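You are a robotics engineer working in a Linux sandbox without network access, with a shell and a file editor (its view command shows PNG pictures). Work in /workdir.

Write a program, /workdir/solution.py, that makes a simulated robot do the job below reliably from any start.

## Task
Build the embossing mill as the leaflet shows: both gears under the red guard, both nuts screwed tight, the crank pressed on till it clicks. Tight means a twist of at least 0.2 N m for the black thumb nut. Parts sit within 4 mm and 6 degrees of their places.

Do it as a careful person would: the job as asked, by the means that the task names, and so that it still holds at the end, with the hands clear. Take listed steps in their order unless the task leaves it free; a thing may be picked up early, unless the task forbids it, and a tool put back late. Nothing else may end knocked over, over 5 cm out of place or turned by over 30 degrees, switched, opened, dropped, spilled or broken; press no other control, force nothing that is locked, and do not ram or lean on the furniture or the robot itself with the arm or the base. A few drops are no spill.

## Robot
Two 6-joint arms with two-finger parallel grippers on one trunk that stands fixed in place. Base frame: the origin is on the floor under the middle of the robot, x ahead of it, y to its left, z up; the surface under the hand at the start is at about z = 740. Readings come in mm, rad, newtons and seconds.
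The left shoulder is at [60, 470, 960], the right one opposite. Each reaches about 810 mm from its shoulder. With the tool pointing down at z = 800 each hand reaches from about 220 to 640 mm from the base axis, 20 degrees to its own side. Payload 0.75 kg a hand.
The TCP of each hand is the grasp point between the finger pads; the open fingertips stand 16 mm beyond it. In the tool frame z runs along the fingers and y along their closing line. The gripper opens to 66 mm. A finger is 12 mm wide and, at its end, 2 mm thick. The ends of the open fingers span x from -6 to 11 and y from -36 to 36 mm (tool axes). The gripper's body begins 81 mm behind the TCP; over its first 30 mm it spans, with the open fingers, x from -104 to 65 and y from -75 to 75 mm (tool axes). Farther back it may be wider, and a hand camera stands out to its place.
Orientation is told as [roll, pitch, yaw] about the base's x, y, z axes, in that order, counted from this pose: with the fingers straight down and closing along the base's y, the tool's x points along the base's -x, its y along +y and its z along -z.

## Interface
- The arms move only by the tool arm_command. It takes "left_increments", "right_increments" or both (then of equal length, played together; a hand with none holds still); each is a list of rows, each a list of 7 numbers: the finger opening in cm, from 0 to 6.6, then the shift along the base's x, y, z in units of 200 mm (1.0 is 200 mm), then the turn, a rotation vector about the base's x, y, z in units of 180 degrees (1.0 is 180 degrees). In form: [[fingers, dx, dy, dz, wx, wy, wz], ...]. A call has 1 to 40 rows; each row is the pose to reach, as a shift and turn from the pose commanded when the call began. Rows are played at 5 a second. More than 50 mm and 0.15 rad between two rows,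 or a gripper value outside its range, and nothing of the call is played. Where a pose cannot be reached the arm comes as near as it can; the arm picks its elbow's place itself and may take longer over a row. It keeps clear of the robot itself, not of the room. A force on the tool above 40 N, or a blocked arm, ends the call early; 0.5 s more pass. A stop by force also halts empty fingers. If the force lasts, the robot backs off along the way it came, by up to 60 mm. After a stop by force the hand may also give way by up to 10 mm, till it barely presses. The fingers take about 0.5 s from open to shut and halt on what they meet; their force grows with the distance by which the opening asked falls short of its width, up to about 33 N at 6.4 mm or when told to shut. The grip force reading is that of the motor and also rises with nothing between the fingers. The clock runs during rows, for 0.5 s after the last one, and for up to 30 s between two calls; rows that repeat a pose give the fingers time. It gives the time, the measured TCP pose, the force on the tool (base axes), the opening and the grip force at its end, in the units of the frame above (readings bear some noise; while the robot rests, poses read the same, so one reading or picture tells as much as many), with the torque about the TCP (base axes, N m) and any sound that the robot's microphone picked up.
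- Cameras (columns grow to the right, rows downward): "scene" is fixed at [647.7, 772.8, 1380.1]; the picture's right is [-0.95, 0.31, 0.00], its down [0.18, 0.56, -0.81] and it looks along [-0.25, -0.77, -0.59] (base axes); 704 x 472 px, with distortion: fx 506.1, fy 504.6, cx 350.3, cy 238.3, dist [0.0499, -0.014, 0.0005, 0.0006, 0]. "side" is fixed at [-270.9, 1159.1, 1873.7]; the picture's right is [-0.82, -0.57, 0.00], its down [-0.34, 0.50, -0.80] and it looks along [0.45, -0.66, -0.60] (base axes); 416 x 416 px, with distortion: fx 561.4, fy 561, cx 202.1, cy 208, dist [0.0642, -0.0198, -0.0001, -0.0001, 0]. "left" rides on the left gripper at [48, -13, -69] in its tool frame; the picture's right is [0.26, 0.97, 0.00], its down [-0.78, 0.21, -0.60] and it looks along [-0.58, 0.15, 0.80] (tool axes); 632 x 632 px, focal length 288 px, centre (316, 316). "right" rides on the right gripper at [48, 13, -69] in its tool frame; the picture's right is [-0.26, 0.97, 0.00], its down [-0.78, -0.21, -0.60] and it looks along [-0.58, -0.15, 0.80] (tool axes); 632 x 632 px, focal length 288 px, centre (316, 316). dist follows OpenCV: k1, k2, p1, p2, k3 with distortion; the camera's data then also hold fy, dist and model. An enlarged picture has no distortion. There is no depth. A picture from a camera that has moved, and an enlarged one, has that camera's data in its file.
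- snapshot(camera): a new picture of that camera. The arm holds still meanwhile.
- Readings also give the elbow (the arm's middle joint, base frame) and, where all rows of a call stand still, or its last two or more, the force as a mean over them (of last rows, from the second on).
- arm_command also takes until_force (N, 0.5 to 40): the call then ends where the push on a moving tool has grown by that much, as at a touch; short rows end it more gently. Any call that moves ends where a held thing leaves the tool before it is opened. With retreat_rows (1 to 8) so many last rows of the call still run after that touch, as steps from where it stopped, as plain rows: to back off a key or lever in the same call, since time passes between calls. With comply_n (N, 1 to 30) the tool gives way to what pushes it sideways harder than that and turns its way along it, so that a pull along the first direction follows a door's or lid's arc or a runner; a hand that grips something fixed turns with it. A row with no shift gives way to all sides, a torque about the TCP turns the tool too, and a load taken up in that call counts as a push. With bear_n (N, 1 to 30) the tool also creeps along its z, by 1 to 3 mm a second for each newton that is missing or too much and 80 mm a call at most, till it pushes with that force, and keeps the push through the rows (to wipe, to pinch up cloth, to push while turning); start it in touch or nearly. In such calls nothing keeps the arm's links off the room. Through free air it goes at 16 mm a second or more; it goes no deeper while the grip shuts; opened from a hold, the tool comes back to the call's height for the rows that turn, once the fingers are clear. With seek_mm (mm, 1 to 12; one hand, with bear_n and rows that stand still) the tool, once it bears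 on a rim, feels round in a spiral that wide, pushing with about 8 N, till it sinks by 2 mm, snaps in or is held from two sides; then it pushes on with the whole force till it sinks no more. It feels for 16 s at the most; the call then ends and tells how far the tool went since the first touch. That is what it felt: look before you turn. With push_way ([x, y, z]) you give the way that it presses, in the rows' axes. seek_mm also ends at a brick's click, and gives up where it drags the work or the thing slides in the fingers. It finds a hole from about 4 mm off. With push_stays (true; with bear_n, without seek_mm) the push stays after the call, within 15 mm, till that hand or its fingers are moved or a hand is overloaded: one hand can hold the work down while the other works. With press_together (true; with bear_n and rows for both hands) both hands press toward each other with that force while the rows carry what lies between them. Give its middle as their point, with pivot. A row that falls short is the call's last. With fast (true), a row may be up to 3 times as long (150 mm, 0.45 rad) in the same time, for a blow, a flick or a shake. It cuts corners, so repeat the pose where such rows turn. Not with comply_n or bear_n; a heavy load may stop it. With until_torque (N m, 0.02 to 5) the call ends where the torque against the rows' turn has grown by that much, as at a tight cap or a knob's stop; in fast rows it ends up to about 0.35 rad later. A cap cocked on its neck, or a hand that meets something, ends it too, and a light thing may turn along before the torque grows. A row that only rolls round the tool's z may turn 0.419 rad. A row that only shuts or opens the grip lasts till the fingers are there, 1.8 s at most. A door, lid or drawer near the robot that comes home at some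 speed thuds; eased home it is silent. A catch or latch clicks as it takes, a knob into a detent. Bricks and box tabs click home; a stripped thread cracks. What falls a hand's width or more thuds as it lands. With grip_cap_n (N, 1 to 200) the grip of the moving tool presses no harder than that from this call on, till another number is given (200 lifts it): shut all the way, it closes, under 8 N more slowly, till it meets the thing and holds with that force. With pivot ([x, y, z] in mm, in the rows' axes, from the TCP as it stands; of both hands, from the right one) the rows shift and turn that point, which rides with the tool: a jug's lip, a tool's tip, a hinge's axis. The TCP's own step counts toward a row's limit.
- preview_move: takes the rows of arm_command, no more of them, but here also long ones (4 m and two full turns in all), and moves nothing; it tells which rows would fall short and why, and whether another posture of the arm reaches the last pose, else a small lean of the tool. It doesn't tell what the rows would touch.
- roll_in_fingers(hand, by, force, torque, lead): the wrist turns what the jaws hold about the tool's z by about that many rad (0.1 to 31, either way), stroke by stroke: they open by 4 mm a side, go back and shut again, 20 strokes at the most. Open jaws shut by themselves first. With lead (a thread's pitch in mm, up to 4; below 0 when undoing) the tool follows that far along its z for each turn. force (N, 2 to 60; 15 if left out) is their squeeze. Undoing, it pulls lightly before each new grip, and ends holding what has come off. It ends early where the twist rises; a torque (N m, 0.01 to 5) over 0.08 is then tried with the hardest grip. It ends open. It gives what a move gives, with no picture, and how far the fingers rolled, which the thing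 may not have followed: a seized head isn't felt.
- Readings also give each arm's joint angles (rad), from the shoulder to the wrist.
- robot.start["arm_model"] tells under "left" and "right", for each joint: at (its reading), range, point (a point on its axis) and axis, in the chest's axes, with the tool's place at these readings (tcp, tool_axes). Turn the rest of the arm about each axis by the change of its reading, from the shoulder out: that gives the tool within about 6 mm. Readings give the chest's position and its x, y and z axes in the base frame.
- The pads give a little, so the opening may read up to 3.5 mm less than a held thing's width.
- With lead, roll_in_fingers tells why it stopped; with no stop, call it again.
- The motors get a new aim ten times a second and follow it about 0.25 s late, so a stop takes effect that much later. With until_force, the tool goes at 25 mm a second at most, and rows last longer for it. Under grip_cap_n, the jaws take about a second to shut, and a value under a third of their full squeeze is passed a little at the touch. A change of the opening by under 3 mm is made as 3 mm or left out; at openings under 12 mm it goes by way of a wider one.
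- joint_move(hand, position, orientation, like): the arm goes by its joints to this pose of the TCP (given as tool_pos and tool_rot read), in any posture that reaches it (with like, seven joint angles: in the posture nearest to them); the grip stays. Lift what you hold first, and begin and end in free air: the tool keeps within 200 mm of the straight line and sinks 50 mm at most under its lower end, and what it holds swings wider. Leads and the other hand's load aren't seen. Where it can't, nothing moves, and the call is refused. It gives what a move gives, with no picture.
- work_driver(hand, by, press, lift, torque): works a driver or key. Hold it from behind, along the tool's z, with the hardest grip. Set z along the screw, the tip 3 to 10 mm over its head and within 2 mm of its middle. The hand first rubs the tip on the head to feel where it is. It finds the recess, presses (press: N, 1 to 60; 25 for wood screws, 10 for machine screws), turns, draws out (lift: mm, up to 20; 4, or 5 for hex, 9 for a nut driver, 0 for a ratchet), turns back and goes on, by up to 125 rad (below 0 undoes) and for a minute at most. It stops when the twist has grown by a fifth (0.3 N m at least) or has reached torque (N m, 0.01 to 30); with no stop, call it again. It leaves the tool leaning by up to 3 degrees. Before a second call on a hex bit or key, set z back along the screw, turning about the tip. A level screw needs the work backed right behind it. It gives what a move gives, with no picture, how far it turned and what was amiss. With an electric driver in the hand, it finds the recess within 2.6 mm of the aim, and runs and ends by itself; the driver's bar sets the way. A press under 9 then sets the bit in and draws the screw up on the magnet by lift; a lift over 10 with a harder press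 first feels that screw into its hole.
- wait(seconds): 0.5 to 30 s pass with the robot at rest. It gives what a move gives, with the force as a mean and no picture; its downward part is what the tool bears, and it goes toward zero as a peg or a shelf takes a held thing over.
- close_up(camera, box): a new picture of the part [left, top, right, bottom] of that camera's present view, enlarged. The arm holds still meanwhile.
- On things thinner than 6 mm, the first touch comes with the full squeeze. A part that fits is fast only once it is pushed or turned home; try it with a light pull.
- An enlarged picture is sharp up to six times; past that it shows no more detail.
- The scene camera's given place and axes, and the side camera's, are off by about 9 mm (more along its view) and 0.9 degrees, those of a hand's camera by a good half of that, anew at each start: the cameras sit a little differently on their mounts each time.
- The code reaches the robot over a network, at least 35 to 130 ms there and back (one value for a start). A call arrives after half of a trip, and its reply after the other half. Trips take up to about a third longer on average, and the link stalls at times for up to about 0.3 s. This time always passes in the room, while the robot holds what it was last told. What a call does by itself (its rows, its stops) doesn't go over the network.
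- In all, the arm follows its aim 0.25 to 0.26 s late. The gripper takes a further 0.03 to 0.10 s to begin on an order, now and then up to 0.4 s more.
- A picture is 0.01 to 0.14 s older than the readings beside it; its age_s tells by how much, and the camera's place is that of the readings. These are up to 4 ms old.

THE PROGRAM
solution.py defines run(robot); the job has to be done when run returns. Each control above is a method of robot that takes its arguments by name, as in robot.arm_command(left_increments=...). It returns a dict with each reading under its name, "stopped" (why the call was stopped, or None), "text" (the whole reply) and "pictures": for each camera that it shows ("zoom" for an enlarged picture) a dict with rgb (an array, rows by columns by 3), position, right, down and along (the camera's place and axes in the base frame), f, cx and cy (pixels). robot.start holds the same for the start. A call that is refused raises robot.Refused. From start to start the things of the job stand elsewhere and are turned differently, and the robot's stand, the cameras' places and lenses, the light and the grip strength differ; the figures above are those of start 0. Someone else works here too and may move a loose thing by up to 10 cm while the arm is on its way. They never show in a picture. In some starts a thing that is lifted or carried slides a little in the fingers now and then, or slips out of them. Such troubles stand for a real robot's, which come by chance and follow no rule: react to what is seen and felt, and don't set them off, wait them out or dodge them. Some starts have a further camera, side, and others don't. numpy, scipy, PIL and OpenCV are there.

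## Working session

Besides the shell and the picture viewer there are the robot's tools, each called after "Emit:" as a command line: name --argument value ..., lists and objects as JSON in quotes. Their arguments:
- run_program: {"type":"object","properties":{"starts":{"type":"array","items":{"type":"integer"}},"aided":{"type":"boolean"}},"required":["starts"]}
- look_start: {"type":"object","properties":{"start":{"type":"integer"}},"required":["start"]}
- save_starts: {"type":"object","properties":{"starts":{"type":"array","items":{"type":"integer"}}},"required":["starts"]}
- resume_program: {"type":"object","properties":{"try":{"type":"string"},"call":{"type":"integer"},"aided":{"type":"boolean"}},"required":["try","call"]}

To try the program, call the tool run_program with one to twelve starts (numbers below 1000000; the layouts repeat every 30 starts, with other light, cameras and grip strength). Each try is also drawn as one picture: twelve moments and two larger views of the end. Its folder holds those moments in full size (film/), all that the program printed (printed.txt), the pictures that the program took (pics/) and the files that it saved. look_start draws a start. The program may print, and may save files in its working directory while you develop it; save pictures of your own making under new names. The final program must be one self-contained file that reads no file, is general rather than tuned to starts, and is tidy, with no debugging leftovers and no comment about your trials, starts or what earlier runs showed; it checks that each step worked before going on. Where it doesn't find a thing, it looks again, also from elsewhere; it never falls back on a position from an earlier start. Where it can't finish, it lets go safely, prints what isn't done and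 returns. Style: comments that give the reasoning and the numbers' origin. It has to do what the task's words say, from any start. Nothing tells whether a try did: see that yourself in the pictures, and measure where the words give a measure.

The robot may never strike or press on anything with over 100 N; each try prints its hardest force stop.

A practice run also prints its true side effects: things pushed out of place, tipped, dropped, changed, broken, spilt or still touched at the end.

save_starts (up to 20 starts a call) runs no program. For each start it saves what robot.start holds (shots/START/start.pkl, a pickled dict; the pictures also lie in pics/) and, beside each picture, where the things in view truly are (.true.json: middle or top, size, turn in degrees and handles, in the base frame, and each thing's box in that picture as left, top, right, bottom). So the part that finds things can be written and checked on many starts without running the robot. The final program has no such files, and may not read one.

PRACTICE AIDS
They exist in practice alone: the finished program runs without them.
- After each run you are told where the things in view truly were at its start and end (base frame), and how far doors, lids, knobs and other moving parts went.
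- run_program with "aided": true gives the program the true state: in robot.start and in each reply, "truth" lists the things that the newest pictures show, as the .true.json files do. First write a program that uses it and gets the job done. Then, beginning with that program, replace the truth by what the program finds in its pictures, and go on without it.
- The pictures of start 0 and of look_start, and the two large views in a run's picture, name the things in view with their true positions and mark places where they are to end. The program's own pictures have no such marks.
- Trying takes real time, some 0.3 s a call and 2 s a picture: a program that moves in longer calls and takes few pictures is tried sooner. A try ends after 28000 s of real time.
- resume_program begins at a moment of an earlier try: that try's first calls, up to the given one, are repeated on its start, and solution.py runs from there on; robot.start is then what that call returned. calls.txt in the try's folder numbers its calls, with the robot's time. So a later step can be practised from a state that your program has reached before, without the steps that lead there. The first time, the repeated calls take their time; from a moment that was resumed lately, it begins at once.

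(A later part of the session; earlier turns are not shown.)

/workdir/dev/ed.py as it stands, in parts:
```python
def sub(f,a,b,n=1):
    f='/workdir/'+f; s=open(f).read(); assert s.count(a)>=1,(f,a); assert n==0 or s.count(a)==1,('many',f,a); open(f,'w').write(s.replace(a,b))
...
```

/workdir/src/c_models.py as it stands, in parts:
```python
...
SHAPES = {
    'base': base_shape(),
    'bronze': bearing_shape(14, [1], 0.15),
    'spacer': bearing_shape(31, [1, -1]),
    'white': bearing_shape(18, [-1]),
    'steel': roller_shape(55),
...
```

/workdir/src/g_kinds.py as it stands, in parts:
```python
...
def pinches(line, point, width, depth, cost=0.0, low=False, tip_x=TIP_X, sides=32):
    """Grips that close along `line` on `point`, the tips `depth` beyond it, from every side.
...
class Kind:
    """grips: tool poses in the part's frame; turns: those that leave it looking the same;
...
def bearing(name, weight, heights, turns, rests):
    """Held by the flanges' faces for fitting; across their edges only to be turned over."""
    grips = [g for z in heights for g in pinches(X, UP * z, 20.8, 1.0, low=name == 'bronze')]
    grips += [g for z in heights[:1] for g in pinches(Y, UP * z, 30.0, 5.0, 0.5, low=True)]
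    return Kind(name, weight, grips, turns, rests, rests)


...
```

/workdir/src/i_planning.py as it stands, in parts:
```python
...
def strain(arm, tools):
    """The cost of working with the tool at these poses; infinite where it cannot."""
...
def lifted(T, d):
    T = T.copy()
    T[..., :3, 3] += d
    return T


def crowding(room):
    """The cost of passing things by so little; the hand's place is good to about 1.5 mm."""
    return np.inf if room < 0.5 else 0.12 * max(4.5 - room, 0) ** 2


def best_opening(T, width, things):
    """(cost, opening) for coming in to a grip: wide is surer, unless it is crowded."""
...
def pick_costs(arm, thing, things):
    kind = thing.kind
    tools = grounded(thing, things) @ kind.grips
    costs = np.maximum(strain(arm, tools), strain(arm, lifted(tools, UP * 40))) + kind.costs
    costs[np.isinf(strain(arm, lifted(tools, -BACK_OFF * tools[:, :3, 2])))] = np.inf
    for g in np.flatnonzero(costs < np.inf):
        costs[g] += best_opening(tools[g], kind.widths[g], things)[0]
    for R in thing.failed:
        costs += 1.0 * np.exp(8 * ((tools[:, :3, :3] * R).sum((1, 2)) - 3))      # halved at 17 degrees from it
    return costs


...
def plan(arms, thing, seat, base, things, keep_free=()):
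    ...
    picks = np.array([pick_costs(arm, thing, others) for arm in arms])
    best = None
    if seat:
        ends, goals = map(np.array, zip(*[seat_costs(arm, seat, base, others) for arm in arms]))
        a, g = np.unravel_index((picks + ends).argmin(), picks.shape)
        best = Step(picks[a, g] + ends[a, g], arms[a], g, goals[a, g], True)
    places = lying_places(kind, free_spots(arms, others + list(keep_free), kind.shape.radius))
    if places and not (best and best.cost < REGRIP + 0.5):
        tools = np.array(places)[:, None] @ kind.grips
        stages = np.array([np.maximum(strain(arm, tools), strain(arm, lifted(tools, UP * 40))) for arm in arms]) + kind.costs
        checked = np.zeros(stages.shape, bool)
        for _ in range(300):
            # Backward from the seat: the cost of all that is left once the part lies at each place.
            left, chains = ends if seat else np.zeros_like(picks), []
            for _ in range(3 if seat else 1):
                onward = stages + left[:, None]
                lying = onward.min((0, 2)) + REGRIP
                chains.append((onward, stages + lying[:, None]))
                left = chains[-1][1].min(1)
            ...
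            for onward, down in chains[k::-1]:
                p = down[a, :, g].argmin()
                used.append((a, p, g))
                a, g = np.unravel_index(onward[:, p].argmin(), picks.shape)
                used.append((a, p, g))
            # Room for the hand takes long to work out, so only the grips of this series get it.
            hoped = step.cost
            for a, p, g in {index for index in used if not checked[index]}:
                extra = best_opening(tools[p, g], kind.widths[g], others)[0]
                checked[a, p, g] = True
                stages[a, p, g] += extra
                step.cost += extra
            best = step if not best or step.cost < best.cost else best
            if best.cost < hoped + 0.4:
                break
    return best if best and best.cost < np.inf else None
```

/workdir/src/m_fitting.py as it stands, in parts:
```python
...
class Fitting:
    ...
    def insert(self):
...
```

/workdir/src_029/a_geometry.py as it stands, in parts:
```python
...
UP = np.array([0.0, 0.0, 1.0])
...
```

```bash
cd /workdir && cat > /tmp/e3.py <<'EOF'
import sys; sys.path.insert(0,'dev')
from ed import *
sub('src/g_kinds.py','''    """Held by the flanges' faces for fitting; across their edges only to be turned over."""
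''','''    """Held by the flanges' faces for fitting; in other ways only to be fetched or turned over."""
''')
sub('src/g_kinds.py','''    return Kind(name, weight, grips, turns, rests, rests)
''','''    grips += [g for y in (-10, 10) for g in pinches(UP, Y * y, 2 * SHAPES[name].high[2], 3.0, 0.8, low=True)]
    return Kind(name, weight, grips, turns, rests, rests)
''')
EOF
python3 /tmp/e3.py; cd dev; python3 pl2.py pick 620,660,700 bronze spacer white; time python3 pl2.py plan 660,700 table spacer plate guard; cat sv8.py; cat ../src/k_survey.py
```

```text
{'base': 156, 'bronze': 256, 'spacer': 320, 'white': 256, 'steel': 336, 'brass': 336, 'plate': 640, 'nut': 384, 'guard': 437, 'table': 890, 'crank': 218}
bronze [-0. -0. -1.] 620:200000000222 660:220000003222 700:...11.1..... 0.0s
bronze [1. 0. 0.] 620:010000001000 660:111100011111 700:1..11.1..111 0.0s
bronze [0. 1. 0.] 620:100000000100 660:110000001111 700:1..1000..111 0.0s
bronze [0. 0. 1.] 620:000000000000 660:010000001100 700:1..1010..11. 0.0s
spacer [-0. -0. -1.] 620:000000000000 660:010000001100 700:1..1000..111 0.0s
spacer [1. 0. 0.] 620:010000001000 660:111100111111 700:1...111..111 0.0s
spacer [0. 1. 0.] 620:100000000100 660:110000001111 700:1..1000..111 0.0s
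white [-0. -0. -1.] 620:000000000000 660:010000001100 700:1..10.1..11. 0.0s
white [1. 0. 0.] 620:010000001000 660:111100111111 700:1..11.1..111 0.0s
white [0. 1. 0.] 620:100000000100 660:110000001111 700:1..10.0..111 0.0s
white [0. 0. 1.] 620:000000000000 660:111000001100 700:1..11.1..11. 0.0s
102 MB
{'base': 156, 'bronze': 256, 'spacer': 320, 'white': 256, 'steel': 336, 'brass': 336, 'plate': 640, 'nut': 384, 'guard': 437, 'table': 890, 'crank': 218}
table [-0. -0. -1.] 660:333333333333 700:445444445444 0.8s
table [ 0.   1.  -0.3] 660:773333333776 700:88433333.877 1.1s
table [-0.9  0.  -0.3] 660:743333334777 700:8.433334.887 1.0s
table [0. 0. 1.] 660:............ 700:............ 1.0s
spacer [-0. -0. -1.] 660:341111114433 700:4..2222..444 0.3s
spacer [1. 0. 0.] 660:777999999999 700:7...aaa..a99 0.3s
spacer [0. 1. 0.] 660:662233227666 700:7..2222..777 0.3s
plate [-0. -0. -1.] 660:113.....1111 700:23.......222 0.3s
guard [-0. -0. -1.] 660:123444443333 700:345544455444 0.4s
guard [-1. -0. -0.] 660:..4444445... 700:...44445.... 0.4s
guard [1. 0. 0.] 660:..888888.... 700:....999..... 0.4s
guard [0. 1. 0.] 660:.55555555... 700:..555555.... 0.3s
guard [0. 0. 1.] 660:889.....99c. 700:89.......999 0.4s
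310 MB
from sv import *
from multiprocessing import Pool
import sv,lib
WANT=dict(guard=1,plate=1,brass=1,white=2,table=2,spacer=2,nut=2,bronze=2,steel=1,crank=1)
def tilt(k,T):
    if k in('steel','brass','crank'): return 90
    a=np.arccos(T[2,2].clip(-1,1))/DEG; return min(a,180-a) if k=='spacer' else a
def job(r):
    arms,views,place,T=load_survey(r); b=[t for t in T if 'base' in t['name']][0]; t0=time.process_time()
    B=pose((*place[:2],740),rot_z(place[2])); off=np.r_[apply(B,SHAPES['base'].middle)[:2]-b['centre'][:2],0]
    S=Survey([Thing(SHAPES['base'],B,KINDS['base'])],WANT); cur=[None]; miss=[0]
    def fake(arm,points,margin):
        zs=[z for z in views if z.tag[0]=='zoom' and z.arm is arm and z.tag[1]==cur[0].tag[1]]; p=points.mean(0)
        d=[norm(z.project(apply(inv(z.camera()),p))-316) for z in zs]
        if not d or min(d)>150:
            miss[0]+=1; w=cur[0]; uv=w.project(apply(inv(w.camera()),p)); z=View.__new__(View)
            Picture.__init__(z,cv2.warpAffine(w.rgb,np.array([[5,0,316-5*uv[0]],[0,5,316-5*uv[1]]]),(632,632),flags=cv2.INTER_CUBIC),w.f*5,*(316+5*(w.centre-uv)+.5)); z.arm,z.gap,z.q=w.arm,w.gap,w.q; return z
        return zs[int(np.argmin(d))]
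    lib.close_view=fake
    gears=[]; lib.note=lambda *a: gears.append('%.1f/%.1f'%a[1:])
    for v in sorted(views,key=lambda v:v.arm.name=='left'):
        if v.tag[0]=='wide' and (v.arm.name=='left' or v.tag[1]<2):
            cur[0]=v; S.add(v)
            if v.tag[1]>0: S.identify()
    F=S.result(); out=[]; left=list(F)
    for i,t in enumerate(T):
        k=NAMES[t['name']]
        if k=='base' or not any(z.tag[0]=='zoom' and z.tag[2]==i for z in views): continue
        c=[f for f in left if f.kind.name==k and norm(f.centre()-t['centre']-off)<25]
        if not c: out.append(f'MISS {k} {t["centre"]}'); continue
        f=c[0]; left.remove(f); e=f.centre()-t['centre']-off; dt=tilt(k,f.T)-t['tilt']
        rival=max([g.evidence for g in S.findings if overlap(f,g) and (g.kind is not f.kind or f.kind.apart(f.T,g.T)>8)],default=0)/f.evidence
        if norm(e)>7 or abs(dt)>5 or not f.sure() or rival>.8 or (k in('steel','brass') and f.T[1,0]>0): out.append(f'{k} e{norm(e):.0f} dt{dt:.0f}/{t["tilt"]} {np.round(f.scores,2)} rival {rival:.2f}')
    fx=S.fixtures(S.known+F)
    return f'{r[-2:]} cpu {time.process_time()-t0:.0f} spots {len(S.spots)}/{miss[0]} '+'; '.join(out+[f'EXTRA {f.kind.name} {f.centre().round()} {np.round(f.scores,2)}' for f in left])+' | '+' '.join('x%d-%d,y%d..%d'%(c[:,0].min(),c[:,0].max(),c[:,1].min(),c[:,1].max()) for c in [f.corners()[:4] for f in fx])+f' gears {gears[::3][:8]}'
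if __name__=='__main__':
    rs=[r for r in surveys() if r[5+9:] not in('028_start46','028_start47','028_start49','028_start43','028_start44') and (len(sys.argv)<2 or r.split('start')[-1] in sys.argv[1:])]
    with Pool(2) as P:
        for o in P.imap(job,rs): print(o,flush=True)
# ----------------------------------------------------------------------------------------
# Finding the parts. Each patch of a fitting colour is enlarged and searched for the part's
# edges, and each pose found is tried on the pictures from the other lookouts.
# ----------------------------------------------------------------------------------------

# In the order of search: what may hide others, or is unmistakable, comes first.
COLOURS = {'guard': 'red', 'plate': 'green', 'brass': 'gold', 'steel': 'grey', 'table': 'grey', 'crank': 'grey',
           'white': 'light', 'spacer': 'dark', 'nut': 'dark', 'bronze': 'gold'}


class Spot:
    """A patch in a top view, the kinds that it has yet to be searched for, and an enlarged picture."""

    def __init__(self, top, points, kinds, view):
        self.top, self.points, self.kinds, self.view = top, points, kinds, view
        self.untried = list(kinds)


class Finding(Thing):
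    def __init__(self, kind, T, cov, odds):
        super().__init__(kind.shape, T, kind, cov)
        self.odds, self.evidence, self.scores = odds, 0.0, []

    def sure(self):
        return sum(score > self.kind.clear + 0.08 for score in self.scores) >= 2


class Survey:
    def __init__(self, known, wanted):
        """`wanted` gives for each name how many such parts are missing from `known`."""
        self.known, self.wanted = [thing for thing in known if thing.kind], wanted
        self.tops, self.spots, self.findings = [], [], []
        self.visited = []           # where puzzle() has sent the camera
        self.leaflet = [thing for thing in known if not thing.kind and thing.shape.high[2] > 100]

    def open_kinds(self):
        names = [finding.kind.name for finding in self.result(sure=True)]
        return [KINDS[name] for name in COLOURS if names.count(name) < self.wanted.get(name, 0)]

    def explained(self, spot, things):
        return at_cells(morph(spot.top.cover(things + self.leaflet), cv2.MORPH_DILATE, 8), spot.points).mean() > 0.55

    def add(self, view):
        """Takes a whole picture in, and enlarges what is new in it."""
        top, wanted, zooms = TopView(view), self.open_kinds(), []
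        self.tops.append(top)
        self.find_leaflet()
        solid = self.known + self.result(sure=True)
        for colour in dict.fromkeys(COLOURS[kind.name] for kind in wanted):
            # A part may also have fallen on the base.
            cover = top.cover(self.leaflet + [thing for thing in solid if colour == 'green' or thing.kind.name != 'base'])
            for patch in patches(top.masks[colour] & ~morph(cover | top.leaflet, cv2.MORPH_DILATE, 10), 110):
                points = GROUND_POINTS[patch]
                length = max(cv2.minAreaRect(points[:, :2].astype(np.float32))[1])
                kinds = [kind for kind in wanted if COLOURS[kind.name] == colour and 0.65 < length / kind.shape.radius < 4.5]
                if kinds:
                    rim = circle(max(max(kind.shape.radius for kind in kinds) * 1.3, length / 2) + 10, sides=8)
                    rim = points.mean(0) + np.insert(rim, 2, 0, 1)
                    fitting = [zoom for zoom in zooms if zoom.shows(rim) == 1]
                    zooms += [] if fitting else [close_view(view.arm, rim, 5)]
                    self.spots.append(Spot(top, points, kinds, (fitting or zooms)[-1]))
        sure = self.result(sure=True)
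        for finding in self.findings:
            if not any(overlap(finding, other) for other in sure):
                self.test(finding, top)

    def test(self, finding, top):
        """Refines a pose by a lookout's best picture of it, and adds up what speaks for it."""
        def shown(view):
            return view.shows(finding.corners()) * (1 + 1e-5 * view.f)

        view = max((spot.view for spot in self.spots if spot.top is top), key=shown, default=None)
        cells = top.cover([finding]) & top.seen
        if view is None or shown(view) < 0.6 or cells.sum() < 20:
            return
        solid = self.known + [other for other in self.result(sure=True) if not overlap(finding, other)]
        # From one lookout to the next, the arm's calibration is off by about 1.5 mm.
        fit = refine(finding.shape, finding.T, finding.cov + spread(1.5, 0.5), view.camera(), view,
                     screens(view, finding, solid), reach_mm=3.0)
        colour = top.masks[COLOURS[finding.kind.name]][cells].mean()
        if fit.score > max(finding.kind.least, 0.42) and colour > 0.2 and fit.count * finding.shape.step > 3 * finding.shape.radius:
            finding.T, finding.cov = fit.T, fit.cov
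            finding.evidence += finding.odds * evidence(finding.shape, fit) * (1 - top.bare[cells].mean()) ** 2
            finding.scores.append(fit.score)

    def examine(self, spot, kind):
        at = spot.points.mean(0) - 4 * UP
        deck = at + (spot.top.eye - at) * (TABLE_Z + DECK_Z - at[2]) / (spot.top.eye[2] - at[2])
        if at_cells(ground_mask(thing.corners() for thing in self.known if thing.kind.name == 'base'), deck):
            at = deck
        blockers = screens(spot.view, Thing(kind.shape, pose(at - kind.shape.middle)), self.known + self.result(sure=True))
        reach = max(8 + 0.5 * kind.shape.radius, np.ptp(spot.points, axis=0).max() / 2 - kind.shape.radius / 2)
        for odds, T, cov in find(kind, spot.view, at, reach, blockers):
            finding = Finding(kind, gear_first(T, spot.view) if kind.name in ('steel', 'brass') else T, cov, odds)
            for top in sorted(self.tops, key=lambda top: top is not spot.top):
                self.test(finding, top)
            if max(finding.scores, default=0) > kind.clear:
                self.findings.append(finding)

    def identify(self):
        """Searches the spots, largest first, till each kind is found in full."""
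        for kind in self.open_kinds():
            for spot in sorted((spot for spot in self.spots if kind in spot.untried), key=lambda spot: -len(spot.points)):
                if kind in self.open_kinds() and not self.explained(spot, self.result(sure=True)):
                    spot.untried.remove(kind)
                    self.examine(spot, kind)
                    for other in self.spots:
                        other.view.forget()

    def result(self, sure=False):
        """The best findings, no two in one place and no more of a kind than are missing."""
        chosen = []
        for finding in sorted(self.findings, key=lambda finding: -finding.evidence):
            if (sum(other.kind is finding.kind for other in chosen) < self.wanted[finding.kind.name]
                    and not any(overlap(finding, other) for other in chosen + self.known)):
                chosen.append(finding)
        return [finding for finding in chosen if finding.sure() or not sure]

    def puzzle(self):
        """The point that most deserves a closer look, or None."""
        found, wanted = self.result(), self.open_kinds()
        spots = [spot for spot in self.spots if set(spot.kinds) & set(wanted) and not self.explained(spot, found)]
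        points = ([finding.centre() for finding in found if not finding.sure()]
                  + [spot.points.mean(0) for spot in sorted(spots, key=lambda spot: -len(spot.points))])
        for point in points:
            if all(norm(point - other) > 50 for other in self.visited):
                self.visited.append(point)
                return tuple(point)
        return None

    def votes(self, colour, things=()):
        return sum(1.0 * (top.masks[colour] & ~top.cover(things) & ~top.leaflet) for top in self.tops)

    def find_leaflet(self):
        """It is a card that leans back by 32 degrees; only its foot shows where it truly is."""
        sheet = sum(1.0 * top.leaflet for top in self.tops) > self.votes('wood')
        if sheet.any():
            foot = sheet & (GROUND_POINTS[..., 0] < np.percentile(GROUND_POINTS[sheet][:, 0], 2) + 25)
            self.leaflet = [slab(foot, TABLE_Z + 260, np.tan(30 * DEG))]

    def fixtures(self, things):
        """Boxes round the mats, the wooden holder and the leaflet."""
        mat, wood = self.votes('mat', things), self.votes('wood', things)
        mats = [slab(patch, MAT_Z) for patch in patches(morph(mat > wood, cv2.MORPH_OPEN, 14), 9000)]
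        inside = morph(ground_mask(thing.corners() for thing in mats), cv2.MORPH_ERODE, 10)
        holders = [slab(patch, HOLDER_Z) for patch in patches(morph(inside & (wood > mat), cv2.MORPH_OPEN, 14), 1500)]
        return mats + holders + self.leaflet


def overlap(a, b):
    """Whether two things would take up the same room."""
    small, large = sorted((a, b), key=lambda thing: thing.shape.radius)
    if norm(a.centre() - b.centre()) > a.shape.radius + b.shape.radius:
        return False
    return (large.shape.distance(apply(inv(large.T) @ small.T, small.shape.skin)) < 1.5).mean() > 0.2
real	2m50.145s
user	2m38.675s
sys	0m10.180s
```

```bash
cd /workdir && cat > /tmp/e4.py <<'EOF'
import sys; sys.path.insert(0,'dev')
from ed import *
sub('src/i_planning.py','''def crowding(''','''def lifting(arm, tools):
    """The strain of taking a thing up, or putting it down, at these poses."""
    return np.maximum(strain(arm, tools), strain(arm, lifted(tools, UP * 40)))


def crowding(''')
sub('src/i_planning.py',"costs = np.maximum(strain(arm, tools), strain(arm, lifted(tools, UP * 40))) + kind.costs","costs = lifting(arm, tools) + kind.costs")
sub('src/i_planning.py','''        tools = np.array(places)[:, None] @ kind.grips
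        stages = np.array([np.maximum(strain(arm, tools), strain(arm, lifted(tools, UP * 40))) for arm in arms]) + kind.costs
''','''        lots = np.reshape(places, (-1, 16, 1, 4, 4))
        stages = np.array([np.vstack([lifting(arm, lot @ kind.grips) for lot in lots]) for arm in arms]) + kind.costs
''')
sub('src/i_planning.py',"best_opening(tools[p, g], kind.widths[g], others)","best_opening(places[p] @ kind.grips[g], kind.widths[g], others)")
sub('src/l_hands.py',"costs = np.maximum(strain(arm, tools), strain(arm, lifted(tools, UP * 40)))","costs = lifting(arm, tools)")
EOF
python3 /tmp/e4.py; python3 dev/build.py dev/x_full.py && python3 dev/lint.py; cd dev; time python3 pl2.py plan 700 table; free -m; rm -rf ../runs/0[01]*/pics
```

```text
undefined set()
unknown attrs set()
unused {'SURVEYS'} {'persistent_id', 'persistent_load'}
{'base': 156, 'bronze': 256, 'spacer': 320, 'white': 256, 'steel': 336, 'brass': 336, 'plate': 640, 'nut': 384, 'guard': 437, 'table': 890, 'crank': 218}
table [-0. -0. -1.] 700:445444445444 1.0s
table [ 0.   1.  -0.3] 700:88433333.877 0.9s
table [-0.9  0.  -0.3] 700:8.433334.887 1.0s
table [0. 0. 1.] 700:............ 1.2s
177 MB
               total        used        free      shared  buff/cache   available
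Mem:            3984         406        3534          13         280        3578
Swap:              0           0           0
real	0m51.608s
user	0m48.403s
sys	0m2.801s
```

Emit:
run_program --starts '[92,93,94,96,98,100,101,102,112,117]'

```text
start 92: the program ran to its end; ended at 1527 s after 1018 calls; force stops 0; side effects: none; picture: runs/030_start92/film.png
truly, at the start (base frame, mm): mill base middle [486.0, -26.0, 798.0], turned 91.0 degrees; bronze bearing middle [352.0, 161.0, 752.0], turned -32.0 degrees; bronze bearing middle [532.0, 269.0, 755.0], turned 164.0 degrees; black spacer bearing middle [427.0, 228.0, 763.0], turned 135.0 degrees; black spacer bearing middle [522.0, 331.0, 763.0], turned -166.0 degrees; white top bearing middle [293.0, 258.0, 749.0], turned -139.0 degrees; white top bearing middle [535.0, 405.0, 754.0], turned -179.0 degrees; plain steel roller middle [409.0, -282.0, 769.0], turned -179.0 degrees; engraved brass roller middle [476.0, -289.0, 769.0], turned -179.0 degrees; top plate middle [563.0, -269.0, 760.0], turned -89.0 degrees; feed table middle [664.0, 358.0, 755.0], turned 97.0 degrees; feed table middle [466.0, 162.0, 778.0], turned -171.0 degrees; gear guard middle [609.0, 141.0, 797.0], turned -102.0 degrees; black thumb nut middle [352.0, 265.0, 751.0], turned -91.0 degrees; black thumb nut middle [544.0, 167.0, 755.0], turned -148.0 degrees; crank middle [565.0, -400.0, 758.0], turned 1.0 degrees
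truly, at the end (base frame, mm): mill base middle [314.0, 5.0, 798.0], turned -86.0 degrees; bronze bearing middle [312.0, 40.0, 783.0], turned 94.0 degrees; bronze bearing middle [318.0, -48.0, 783.0], turned -86.0 degrees; black spacer bearing middle [312.0, 40.0, 805.0], turned 94.0 degrees; black spacer bearing middle [318.0, -48.0, 805.0], turned -86.0 degrees; white top bearing middle [312.0, 40.0, 830.0], turned -86.0 degrees; white top bearing middle [318.0, -48.0, 830.0], turned 94.0 degrees; plain steel roller middle [315.0, 2.0, 790.0], turned 4.0 degrees; engraved brass roller middle [315.0, -7.0, 821.0], turned -176.0 degrees; top plate middle [315.0, -4.0, 844.0], turned -85.0 degrees; feed table middle [265.0, -9.0, 775.0], turned 94.0 degrees; feed table middle [365.0, 0.0, 775.0], turned 94.0 degrees; gear guard middle [310.0, 62.0, 794.0], turned -85.0 degrees; black thumb nut middle [294.0, 38.0, 855.0], turned -125.0 degrees; black thumb nut middle [336.0, -47.0, 855.0], turned -85.0 degrees; crank middle [322.0, -91.0, 797.0], turned 5.0 degrees
The embossing mill is built.

start 93: the program ran to its end; ended at 1178 s after 756 calls; force stops 0; side effects: none; picture: runs/030_start93/film.png
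truly, at the start (base frame, mm): mill base middle [451.0, 15.0, 798.0], turned 40.0 degrees; bronze bearing middle [391.0, 156.0, 747.0], turned -15.0 degrees; bronze bearing middle [589.0, 247.0, 755.0], turned -50.0 degrees; black spacer bearing middle [252.0, 144.0, 755.0], turned 31.0 degrees; black spacer bearing middle [547.0, 239.0, 763.0], turned 3.0 degrees; white top bearing middle [485.0, 271.0, 757.0], turned 8.0 degrees; white top bearing middle [548.0, 316.0, 757.0], turned 59.0 degrees; plain steel roller middle [432.0, -261.0, 769.0], turned 173.0 degrees; engraved brass roller middle [498.0, -279.0, 769.0], turned 173.0 degrees; top plate middle [587.0, -271.0, 760.0], turned -97.0 degrees; feed table middle [642.0, 361.0, 778.0], turned -87.0 degrees; feed table middle [678.0, 273.0, 778.0], turned -110.0 degrees; gear guard middle [665.0, 80.0, 749.0], turned -143.0 degrees; black thumb nut middle [302.0, 167.0, 747.0], turned 120.0 degrees; black thumb nut middle [537.0, 398.0, 755.0], turned -44.0 degrees; crank middle [569.0, -401.0, 758.0], turned -7.0 degrees
truly, at the end (base frame, mm): mill base middle [312.0, 20.0, 798.0], turned -87.0 degrees; bronze bearing middle [315.0, -34.0, 783.0], turned 94.0 degrees; bronze bearing middle [310.0, 54.0, 783.0], turned -86.0 degrees; black spacer bearing middle [310.0, 54.0, 805.0], turned 93.0 degrees; black spacer bearing middle [315.0, -34.0, 805.0], turned 93.0 degrees; white top bearing middle [315.0, -33.0, 830.0], turned 94.0 degrees; white top bearing middle [310.0, 54.0, 830.0], turned -87.0 degrees; plain steel roller middle [312.0, 16.0, 790.0], turned 4.0 degrees; engraved brass roller middle [313.0, 8.0, 821.0], turned 3.0 degrees; top plate middle [313.0, 10.0, 844.0], turned -87.0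 degrees; feed table middle [642.0, 361.0, 778.0], turned -87.0 degrees; feed table middle [678.0, 273.0, 778.0], turned -110.0 degrees; gear guard middle [665.0, 80.0, 749.0], turned -143.0 degrees; black thumb nut middle [292.0, 53.0, 855.0], turned 162.0 degrees; black thumb nut middle [333.0, -33.0, 855.0], turned -6.0 degrees; crank middle [570.0, -401.0, 758.0], turned -7.0 degrees
Stopped, because no grip reaches the part. Not done: guard, table, table, crank.

start 94: the program ran to its end; ended at 1091 s after 732 calls; force stops 0; side effects: none; picture: runs/030_start94/film.png
truly, at the start (base frame, mm): mill base middle [470.0, -26.0, 798.0], turned -65.0 degrees; bronze bearing middle [432.0, 142.0, 755.0], turned -48.0 degrees; bronze bearing middle [513.0, 125.0, 752.0], turned 146.0 degrees; black spacer bearing middle [387.0, 188.0, 750.0], turned 50.0 degrees; black spacer bearing middle [528.0, 402.0, 760.0], turned -47.0 degrees; white top bearing middle [466.0, 248.0, 757.0], turned -37.0 degrees; white top bearing middle [543.0, 316.0, 757.0], turned -55.0 degrees; plain steel roller middle [456.0, -251.0, 769.0], turned 179.0 degrees; engraved brass roller middle [523.0, -261.0, 769.0], turned 179.0 degrees; top plate middle [611.0, -244.0, 760.0], turned -91.0 degrees; feed table middle [727.0, 284.0, 760.0], turned 11.0 degrees; feed table middle [580.0, 235.0, 778.0], turned -83.0 degrees; gear guard middle [687.0, 214.0, 754.0], turned 155.0 degrees; black thumb nut middle [465.0, 375.0, 755.0], turned 130.0 degrees; black thumb nut middle [490.0, 191.0, 755.0], turned -48.0 degrees; crank middle [608.0, -374.0, 758.0], turned -1.0 degrees
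truly, at the end (base frame, mm): mill base middle [327.0, 21.0, 798.0], turned -87.0 degrees; bronze bearing middle [330.0, -32.0, 783.0], turned 93.0 degrees; bronze bearing middle [325.0, 56.0, 783.0], turned 93.0 degrees; black spacer bearing middle [325.0, 55.0, 805.0], turned 93.0 degrees; black spacer bearing middle [330.0, -33.0, 805.0], turned -87.0 degrees; white top bearing middle [325.0, 55.0, 830.0], turned -87.0 degrees; white top bearing middle [330.0, -32.0, 830.0], turned -87.0 degrees; plain steel roller middle [327.0, 18.0, 790.0], turned 3.0 degrees; engraved brass roller middle [328.0, 8.0, 821.0], turned -177.0 degrees; top plate middle [328.0, 11.0, 844.0], turned -87.0 degrees; feed table middle [298.0, 383.0, 760.0], turned 158.0 degrees; feed table middle [294.0, 236.0, 770.0], turned -136.0 degrees; gear guard middle [687.0, 214.0, 754.0], turned 155.0 degrees; black thumb nut middle [347.0, -32.0, 855.0], turned -172.0 degrees; black thumb nut middle [307.0, 54.0, 855.0], turned 51.0 degrees; crank middle [609.0, -375.0, 758.0], turned -1.0 degrees
Stopped, because no grip reaches the part. Not done: guard, table, table, crank.

start 96: the program ran to its end; ended at 257 s after 131 calls; force stops 0; side effects: none; picture: runs/030_start96/film.png
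truly, at the start (base frame, mm): mill base middle [605.0, -40.0, 798.0], turned 99.0 degrees; bronze bearing middle [424.0, 162.0, 755.0], turned -40.0 degrees; bronze bearing middle [521.0, 150.0, 755.0], turned 103.0 degrees; black spacer bearing middle [457.0, 263.0, 763.0], turned 128.0 degrees; black spacer bearing middle [635.0, 117.0, 750.0], turned 87.0 degrees; white top bearing middle [322.0, 132.0, 749.0], turned -117.0 degrees; white top bearing middle [561.0, 212.0, 757.0], turned 176.0 degrees; plain steel roller middle [437.0, -301.0, 769.0], turned -170.0 degrees; engraved brass roller middle [504.0, -298.0, 769.0], turned -170.0 degrees; top plate middle [587.0, -264.0, 760.0], turned -80.0 degrees; feed table middle [719.0, 272.0, 760.0], turned -154.0 degrees; feed table middle [584.0, 270.0, 778.0], turned 176.0 degrees; gear guard middle [625.0, 197.0, 797.0], turned -27.0 degrees; black thumb nut middle [439.0, 328.0, 755.0], turned -80.0 degrees; black thumb nut middle [544.0, 386.0, 755.0], turned -16.0 degrees; crank middle [609.0, -393.0, 758.0], turned 10.0 degrees
truly, at the end (base frame, mm): mill base middle [605.0, -40.0, 798.0], turned 99.0 degrees; bronze bearing middle [424.0, 162.0, 755.0], turned -40.0 degrees; bronze bearing middle [521.0, 150.0, 755.0], turned 103.0 degrees; black spacer bearing middle [457.0, 263.0, 763.0], turned 128.0 degrees; black spacer bearing middle [635.0, 117.0, 750.0], turned 87.0 degrees; white top bearing middle [313.0, 449.0, 749.0], turned -90.0 degrees; white top bearing middle [561.0, 212.0, 757.0], turned 176.0 degrees; plain steel roller middle [437.0, -301.0, 769.0], turned -170.0 degrees; engraved brass roller middle [504.0, -298.0, 769.0], turned -170.0 degrees; top plate middle [587.0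, -264.0, 760.0], turned -80.0 degrees; feed table middle [719.0, 272.0, 760.0], turned -154.0 degrees; feed table middle [584.0, 270.0, 778.0], turned 176.0 degrees; gear guard middle [625.0, 197.0, 797.0], turned -27.0 degrees; black thumb nut middle [439.0, 328.0, 755.0], turned -80.0 degrees; black thumb nut middle [544.0, 386.0, 755.0], turned -16.0 degrees; crank middle [609.0, -393.0, 758.0], turned 10.0 degrees
Stopped, because the base cannot be pulled into reach. Not done: bronze, bronze, steel, spacer, spacer, brass, white, white, plate, nut, nut, guard, table, table, crank.

start 98: the program ran to its end; ended at 1372 s after 933 calls; force stops 2, the hardest at 40 N; side effects: none; picture: runs/030_start98/film.png
truly, at the start (base frame, mm): mill base middle [406.0, 3.0, 798.0], turned 56.0 degrees; bronze bearing middle [305.0, 250.0, 747.0], turned 41.0 degrees; bronze bearing middle [478.0, 209.0, 755.0], turned -173.0 degrees; black spacer bearing middle [389.0, 275.0, 763.0], turned -82.0 degrees; black spacer bearing middle [532.0, 209.0, 763.0], turned 1.0 degrees; white top bearing middle [298.0, 138.0, 749.0], turned -93.0 degrees; white top bearing middle [447.0, 139.0, 757.0], turned -138.0 degrees; plain steel roller middle [401.0, -286.0, 769.0], turned -179.0 degrees; engraved brass roller middle [468.0, -293.0, 769.0], turned -179.0 degrees; top plate middle [555.0, -272.0, 760.0], turned -89.0 degrees; feed table middle [546.0, 439.0, 755.0], turned 10.0 degrees; feed table middle [518.0, 308.0, 778.0], turned -75.0 degrees; gear guard middle [592.0, 217.0, 765.0], turned 105.0 degrees; black thumb nut middle [411.0, 382.0, 755.0], turned -70.0 degrees; black thumb nut middle [473.0, 388.0, 755.0], turned -113.0 degrees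; crank middle [557.0, -403.0, 758.0], turned 1.0 degrees
truly, at the end (base frame, mm): mill base middle [298.0, 2.0, 798.0], turned -85.0 degrees; bronze bearing middle [295.0, 36.0, 783.0], turned 95.0 degrees; bronze bearing middle [302.0, -52.0, 783.0], turned 95.0 degrees; black spacer bearing middle [295.0, 36.0, 805.0], turned -85.0 degrees; black spacer bearing middle [302.0, -52.0, 805.0], turned 95.0 degrees; white top bearing middle [295.0, 36.0, 830.0], turned -85.0 degrees; white top bearing middle [302.0, -52.0, 830.0], turned -85.0 degrees; plain steel roller middle [298.0, -5.0, 790.0], turned -175.0 degrees; engraved brass roller middle [298.0, -10.0, 821.0], turned -175.0 degrees; top plate middle [298.0, -8.0, 844.0], turned -85.0 degrees; feed table middle [248.0, -12.0, 775.0], turned 95.0 degrees; feed table middle [348.0, -4.0, 775.0], turned 95.0 degrees; gear guard middle [293.0, 58.0, 794.0], turned -85.0 degrees; black thumb nut middle [277.0, 34.0, 855.0], turned -91.0 degrees; black thumb nut middle [320.0, -50.0, 855.0], turned -66.0 degrees; crank middle [306.0, -95.0, 797.0], turned 5.0 degrees
The embossing mill is built.

start 100: the program ran to its end; ended at 560 s after 407 calls; force stops 19, the hardest at 40 N; side effects: none; picture: runs/030_start100/film.png
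truly, at the start (base frame, mm): mill base middle [562.0, -46.0, 798.0], turned 80.0 degrees; bronze bearing middle [419.0, 150.0, 755.0], turned 23.0 degrees; bronze bearing middle [553.0, 179.0, 755.0], turned -22.0 degrees; black spacer bearing middle [342.0, 134.0, 755.0], turned 34.0 degrees; black spacer bearing middle [564.0, 121.0, 760.0], turned 147.0 degrees; white top bearing middle [426.0, 234.0, 757.0], turned 22.0 degrees; white top bearing middle [542.0, 379.0, 757.0], turned 37.0 degrees; plain steel roller middle [471.0, -259.0, 769.0], turned 179.0 degrees; engraved brass roller middle [538.0, -269.0, 769.0], turned 179.0 degrees; top plate middle [626.0, -252.0, 760.0], turned -91.0 degrees; feed table middle [656.0, 442.0, 755.0], turned -173.0 degrees; feed table middle [669.0, 225.0, 778.0], turned -153.0 degrees; gear guard middle [515.0, 246.0, 797.0], turned 116.0 degrees; black thumb nut middle [364.0, 238.0, 747.0], turned 165.0 degrees; black thumb nut middle [573.0, 256.0, 755.0], turned -79.0 degrees; crank middle [622.0, -383.0, 758.0], turned -1.0 degrees
truly, at the end (base frame, mm): mill base middle [290.0, -12.0, 798.0], turned -76.0 degrees; bronze bearing middle [419.0, 150.0, 755.0], turned 23.0 degrees; bronze bearing middle [553.0, 179.0, 755.0], turned -22.0 degrees; black spacer bearing middle [313.0, 187.0, 755.0], turned 44.0 degrees; black spacer bearing middle [564.0, 121.0, 760.0], turned 147.0 degrees; white top bearing middle [426.0, 234.0, 757.0], turned 22.0 degrees; white top bearing middle [542.0, 379.0, 757.0], turned 37.0 degrees; plain steel roller middle [471.0, -259.0, 769.0], turned 179.0 degrees; engraved brass roller middle [538.0, -269.0, 769.0], turned 179.0 degrees; top plate middle [626.0, -252.0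, 760.0], turned -91.0 degrees; feed table middle [656.0, 442.0, 755.0], turned -173.0 degrees; feed table middle [669.0, 225.0, 778.0], turned -153.0 degrees; gear guard middle [515.0, 246.0, 797.0], turned 116.0 degrees; black thumb nut middle [364.0, 238.0, 747.0], turned 165.0 degrees; black thumb nut middle [573.0, 256.0, 755.0], turned -79.0 degrees; crank middle [622.0, -383.0, 758.0], turned -1.0 degrees
Stopped, because it takes too many moves. Not done: bronze, bronze, steel, spacer, spacer, brass, white, white, plate, nut, nut, guard, table, table, crank.

start 101: the program ran to its end; ended at 590 s after 375 calls; force stops 0; side effects: none; picture: runs/030_start101/film.png
truly, at the start (base frame, mm): mill base middle [553.0, -4.0, 798.0], turned -108.0 degrees; bronze bearing middle [322.0, 133.0, 747.0], turned -94.0 degrees; bronze bearing middle [552.0, 156.0, 755.0], turned -127.0 degrees; black spacer bearing middle [449.0, 127.0, 760.0], turned -23.0 degrees; black spacer bearing middle [575.0, 343.0, 763.0], turned -124.0 degrees; white top bearing middle [435.0, 252.0, 757.0], turned 69.0 degrees; white top bearing middle [562.0, 415.0, 750.0], turned -55.0 degrees; plain steel roller middle [465.0, -258.0, 769.0], turned 172.0 degrees; engraved brass roller middle [530.0, -276.0, 769.0], turned 172.0 degrees; top plate middle [619.0, -270.0, 760.0], turned -98.0 degrees; feed table middle [673.0, 375.0, 778.0], turned 66.0 degrees; feed table middle [602.0, 246.0, 778.0], turned -163.0 degrees; gear guard middle [707.0, 235.0, 749.0], turned -109.0 degrees; black thumb nut middle [440.0, 206.0, 755.0], turned 105.0 degrees; black thumb nut middle [531.0, 241.0, 755.0], turned -80.0 degrees; crank middle [599.0, -400.0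, 758.0], turned -8.0 degrees
truly, at the end (base frame, mm): mill base middle [322.0, 26.0, 798.0], turned -90.0 degrees; bronze bearing middle [322.0, -27.0, 783.0], turned 90.0 degrees; bronze bearing middle [323.0, 61.0, 783.0], turned -90.0 degrees; black spacer bearing middle [322.0, -28.0, 805.0], turned 90.0 degrees; black spacer bearing middle [322.0, 60.0, 805.0], turned -90.0 degrees; white top bearing middle [322.0, -28.0, 830.0], turned 90.0 degrees; white top bearing middle [562.0, 415.0, 750.0], turned -55.0 degrees; plain steel roller middle [322.0, 23.0, 790.0], turned 0.0 degrees; engraved brass roller middle [322.0, 12.0, 821.0], turned 0.0 degrees; top plate middle [619.0, -270.0, 760.0], turned -98.0 degrees; feed table middle [673.0, 375.0, 778.0], turned 66.0 degrees; feed table middle [602.0, 246.0, 778.0], turned -163.0 degrees; gear guard middle [707.0, 235.0, 749.0], turned -109.0 degrees; black thumb nut middle [440.0, 206.0, 755.0], turned 105.0 degrees; black thumb nut middle [531.0, 241.0, 755.0], turned -80.0 degrees; crank middle [599.0, -400.0, 758.0], turned -8.0 degrees
EXC

start 102: the program ran to its end; ended at 1289 s after 860 calls; force stops 5, the hardest at 40 N; side effects: none; picture: runs/030_start102/film.png
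truly, at the start (base frame, mm): mill base middle [619.0, -111.0, 798.0], turned 1.0 degrees; bronze bearing middle [461.0, 86.0, 755.0], turned 93.0 degrees; bronze bearing middle [605.0, 160.0, 755.0], turned -161.0 degrees; black spacer bearing middle [359.0, 109.0, 755.0], turned -13.0 degrees; black spacer bearing middle [568.0, 293.0, 763.0], turned -25.0 degrees; white top bearing middle [487.0, 251.0, 757.0], turned -6.0 degrees; white top bearing middle [544.0, 347.0, 756.0], turned 153.0 degrees; plain steel roller middle [484.0, -304.0, 769.0], turned 175.0 degrees; engraved brass roller middle [550.0, -319.0, 769.0], turned 175.0 degrees; top plate middle [638.0, -307.0, 760.0], turned -95.0 degrees; feed table middle [647.0, 380.0, 755.0], turned 0.0 degrees; feed table middle [763.0, 282.0, 755.0], turned -81.0 degrees; gear guard middle [573.0, 235.0, 797.0], turned 0.0 degrees; black thumb nut middle [414.0, 79.0, 747.0], turned 123.0 degrees; black thumb nut middle [629.0, 257.0, 755.0], turned -107.0 degrees; crank middle [626.0, -437.0, 758.0], turned -5.0 degrees
truly, at the end (base frame, mm): mill base middle [315.0, 13.0, 798.0], turned -89.0 degrees; bronze bearing middle [316.0, -41.0, 783.0], turned 91.0 degrees; bronze bearing middle [314.0, 46.0, 783.0], turned -89.0 degrees; black spacer bearing middle [315.0, 47.0, 805.0], turned 91.0 degrees; black spacer bearing middle [317.0, -41.0, 805.0], turned -89.0 degrees; white top bearing middle [316.0, -41.0, 830.0], turned 92.0 degrees; white top bearing middle [315.0, 47.0, 830.0], turned 91.0 degrees; plain steel roller middle [315.0, 7.0, 790.0], turned 1.0 degrees; engraved brass roller middle [316.0, 1.0, 821.0], turned 1.0 degrees; top plate middle [316.0, 3.0, 844.0], turned -88.0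 degrees; feed table middle [458.0, 452.0, 755.0], turned -44.0 degrees; feed table middle [763.0, 282.0, 755.0], turned -81.0 degrees; gear guard middle [314.0, 69.0, 794.0], turned -89.0 degrees; black thumb nut middle [334.0, -41.0, 855.0], turned -154.0 degrees; black thumb nut middle [296.0, 46.0, 855.0], turned 164.0 degrees; crank middle [625.0, -437.0, 758.0], turned -5.0 degrees
EXC

start 112: the program ran to its end; ended at 493 s after 324 calls; force stops 0; side effects: none; picture: runs/030_start112/film.png
truly, at the start (base frame, mm): mill base middle [549.0, 9.0, 798.0], turned -104.0 degrees; bronze bearing middle [436.0, 253.0, 755.0], turned -38.0 degrees; bronze bearing middle [675.0, 194.0, 753.0], turned 85.0 degrees; black spacer bearing middle [327.0, 143.0, 755.0], turned 12.0 degrees; black spacer bearing middle [516.0, 301.0, 763.0], turned 61.0 degrees; white top bearing middle [471.0, 339.0, 757.0], turned 166.0 degrees; white top bearing middle [573.0, 257.0, 757.0], turned -179.0 degrees; plain steel roller middle [449.0, -262.0, 769.0], turned 167.0 degrees; engraved brass roller middle [512.0, -286.0, 769.0], turned 167.0 degrees; top plate middle [602.0, -287.0, 760.0], turned -103.0 degrees; feed table middle [724.0, 296.0, 755.0], turned -77.0 degrees; feed table middle [580.0, 191.0, 778.0], turned -156.0 degrees; gear guard middle [501.0, 232.0, 797.0], turned -65.0 degrees; black thumb nut middle [278.0, 148.0, 747.0], turned 104.0 degrees; black thumb nut middle [525.0, 350.0, 755.0], turned -97.0 degrees; crank middle [571.0, -414.0, 758.0], turned -13.0 degrees
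truly, at the end (base frame, mm): mill base middle [317.0, 5.0, 798.0], turned -92.0 degrees; bronze bearing middle [315.0, -49.0, 783.0], turned -92.0 degrees; bronze bearing middle [675.0, 194.0, 753.0], turned 85.0 degrees; black spacer bearing middle [327.0, 143.0, 755.0], turned 12.0 degrees; black spacer bearing middle [516.0, 301.0, 763.0], turned 61.0 degrees; white top bearing middle [471.0, 339.0, 757.0], turned 166.0 degrees; white top bearing middle [573.0, 257.0, 757.0], turned -179.0 degrees; plain steel roller middle [449.0, -262.0, 769.0], turned 167.0 degrees; engraved brass roller middle [512.0, -286.0, 769.0], turned 167.0 degrees; top plate middle [602.0, -287.0, 760.0], turned -103.0 degrees; feed table middle [724.0, 296.0, 755.0], turned -77.0 degrees; feed table middle [303.0, 263.0, 770.0], turned 45.0 degrees; gear guard middle [501.0, 232.0, 797.0], turned -64.0 degrees; black thumb nut middle [278.0, 148.0, 747.0], turned 104.0 degrees; black thumb nut middle [525.0, 350.0, 755.0], turned -97.0 degrees; crank middle [571.0, -414.0, 758.0], turned -13.0 degrees
Stopped, because no grip reaches the part. Not done: bronze, steel, spacer, spacer, brass, white, white, plate, nut, nut, guard, table, table, crank.

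start 117: the program ran to its end; ended at 1303 s after 851 calls; force stops 1, the hardest at 40 N; side effects: none; picture: runs/030_start117/film.png
truly, at the start (base frame, mm): mill base middle [568.0, -14.0, 798.0], turned -26.0 degrees; bronze bearing middle [404.0, 194.0, 753.0], turned -133.0 degrees; bronze bearing middle [562.0, 221.0, 755.0], turned -38.0 degrees; black spacer bearing middle [469.0, 356.0, 763.0], turned -19.0 degrees; black spacer bearing middle [587.0, 278.0, 763.0], turned 179.0 degrees; white top bearing middle [382.0, 130.0, 749.0], turned -175.0 degrees; white top bearing middle [520.0, 333.0, 757.0], turned 7.0 degrees; plain steel roller middle [441.0, -274.0, 769.0], turned 174.0 degrees; engraved brass roller middle [507.0, -290.0, 769.0], turned 174.0 degrees; top plate middle [596.0, -280.0, 760.0], turned -96.0 degrees; feed table middle [669.0, 382.0, 778.0], turned 20.0 degrees; feed table middle [661.0, 208.0, 778.0], turned -147.0 degrees; gear guard middle [634.0, 140.0, 797.0], turned 75.0 degrees; black thumb nut middle [487.0, 125.0, 749.0], turned 108.0 degrees; black thumb nut middle [520.0, 382.0, 755.0], turned -144.0 degrees; crank middle [582.0, -410.0, 758.0], turned -6.0 degrees
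truly, at the end (base frame, mm): mill base middle [310.0, 21.0, 798.0], turned -84.0 degrees; bronze bearing middle [316.0, -33.0, 783.0], turned 96.0 degrees; bronze bearing middle [307.0, 55.0, 783.0], turned 96.0 degrees; black spacer bearing middle [315.0, -33.0, 805.0], turned 96.0 degrees; black spacer bearing middle [306.0, 55.0, 805.0], turned 96.0 degrees; white top bearing middle [316.0, -33.0, 830.0], turned -84.0 degrees; white top bearing middle [306.0, 55.0, 830.0], turned 96.0 degrees; plain steel roller middle [311.0, 17.0, 790.0], turned 6.0 degrees; engraved brass roller middle [311.0, 9.0, 821.0], turned 6.0 degrees; top plate middle [311.0, 10.0, 844.0], turned -84.0 degrees; feed table middle [361.0, 16.0, 775.0], turned 96.0 degrees; feed table middle [261.0, 6.0, 775.0], turned 96.0 degrees; gear guard middle [304.0, 77.0, 794.0], turned -84.0 degrees; black thumb nut middle [289.0, 53.0, 855.0], turned 141.0 degrees; black thumb nut middle [334.0, -31.0, 855.0], turned -92.0 degrees; crank middle [318.0, -76.0, 797.0], turned -175.0 degrees
The embossing mill is built.
```

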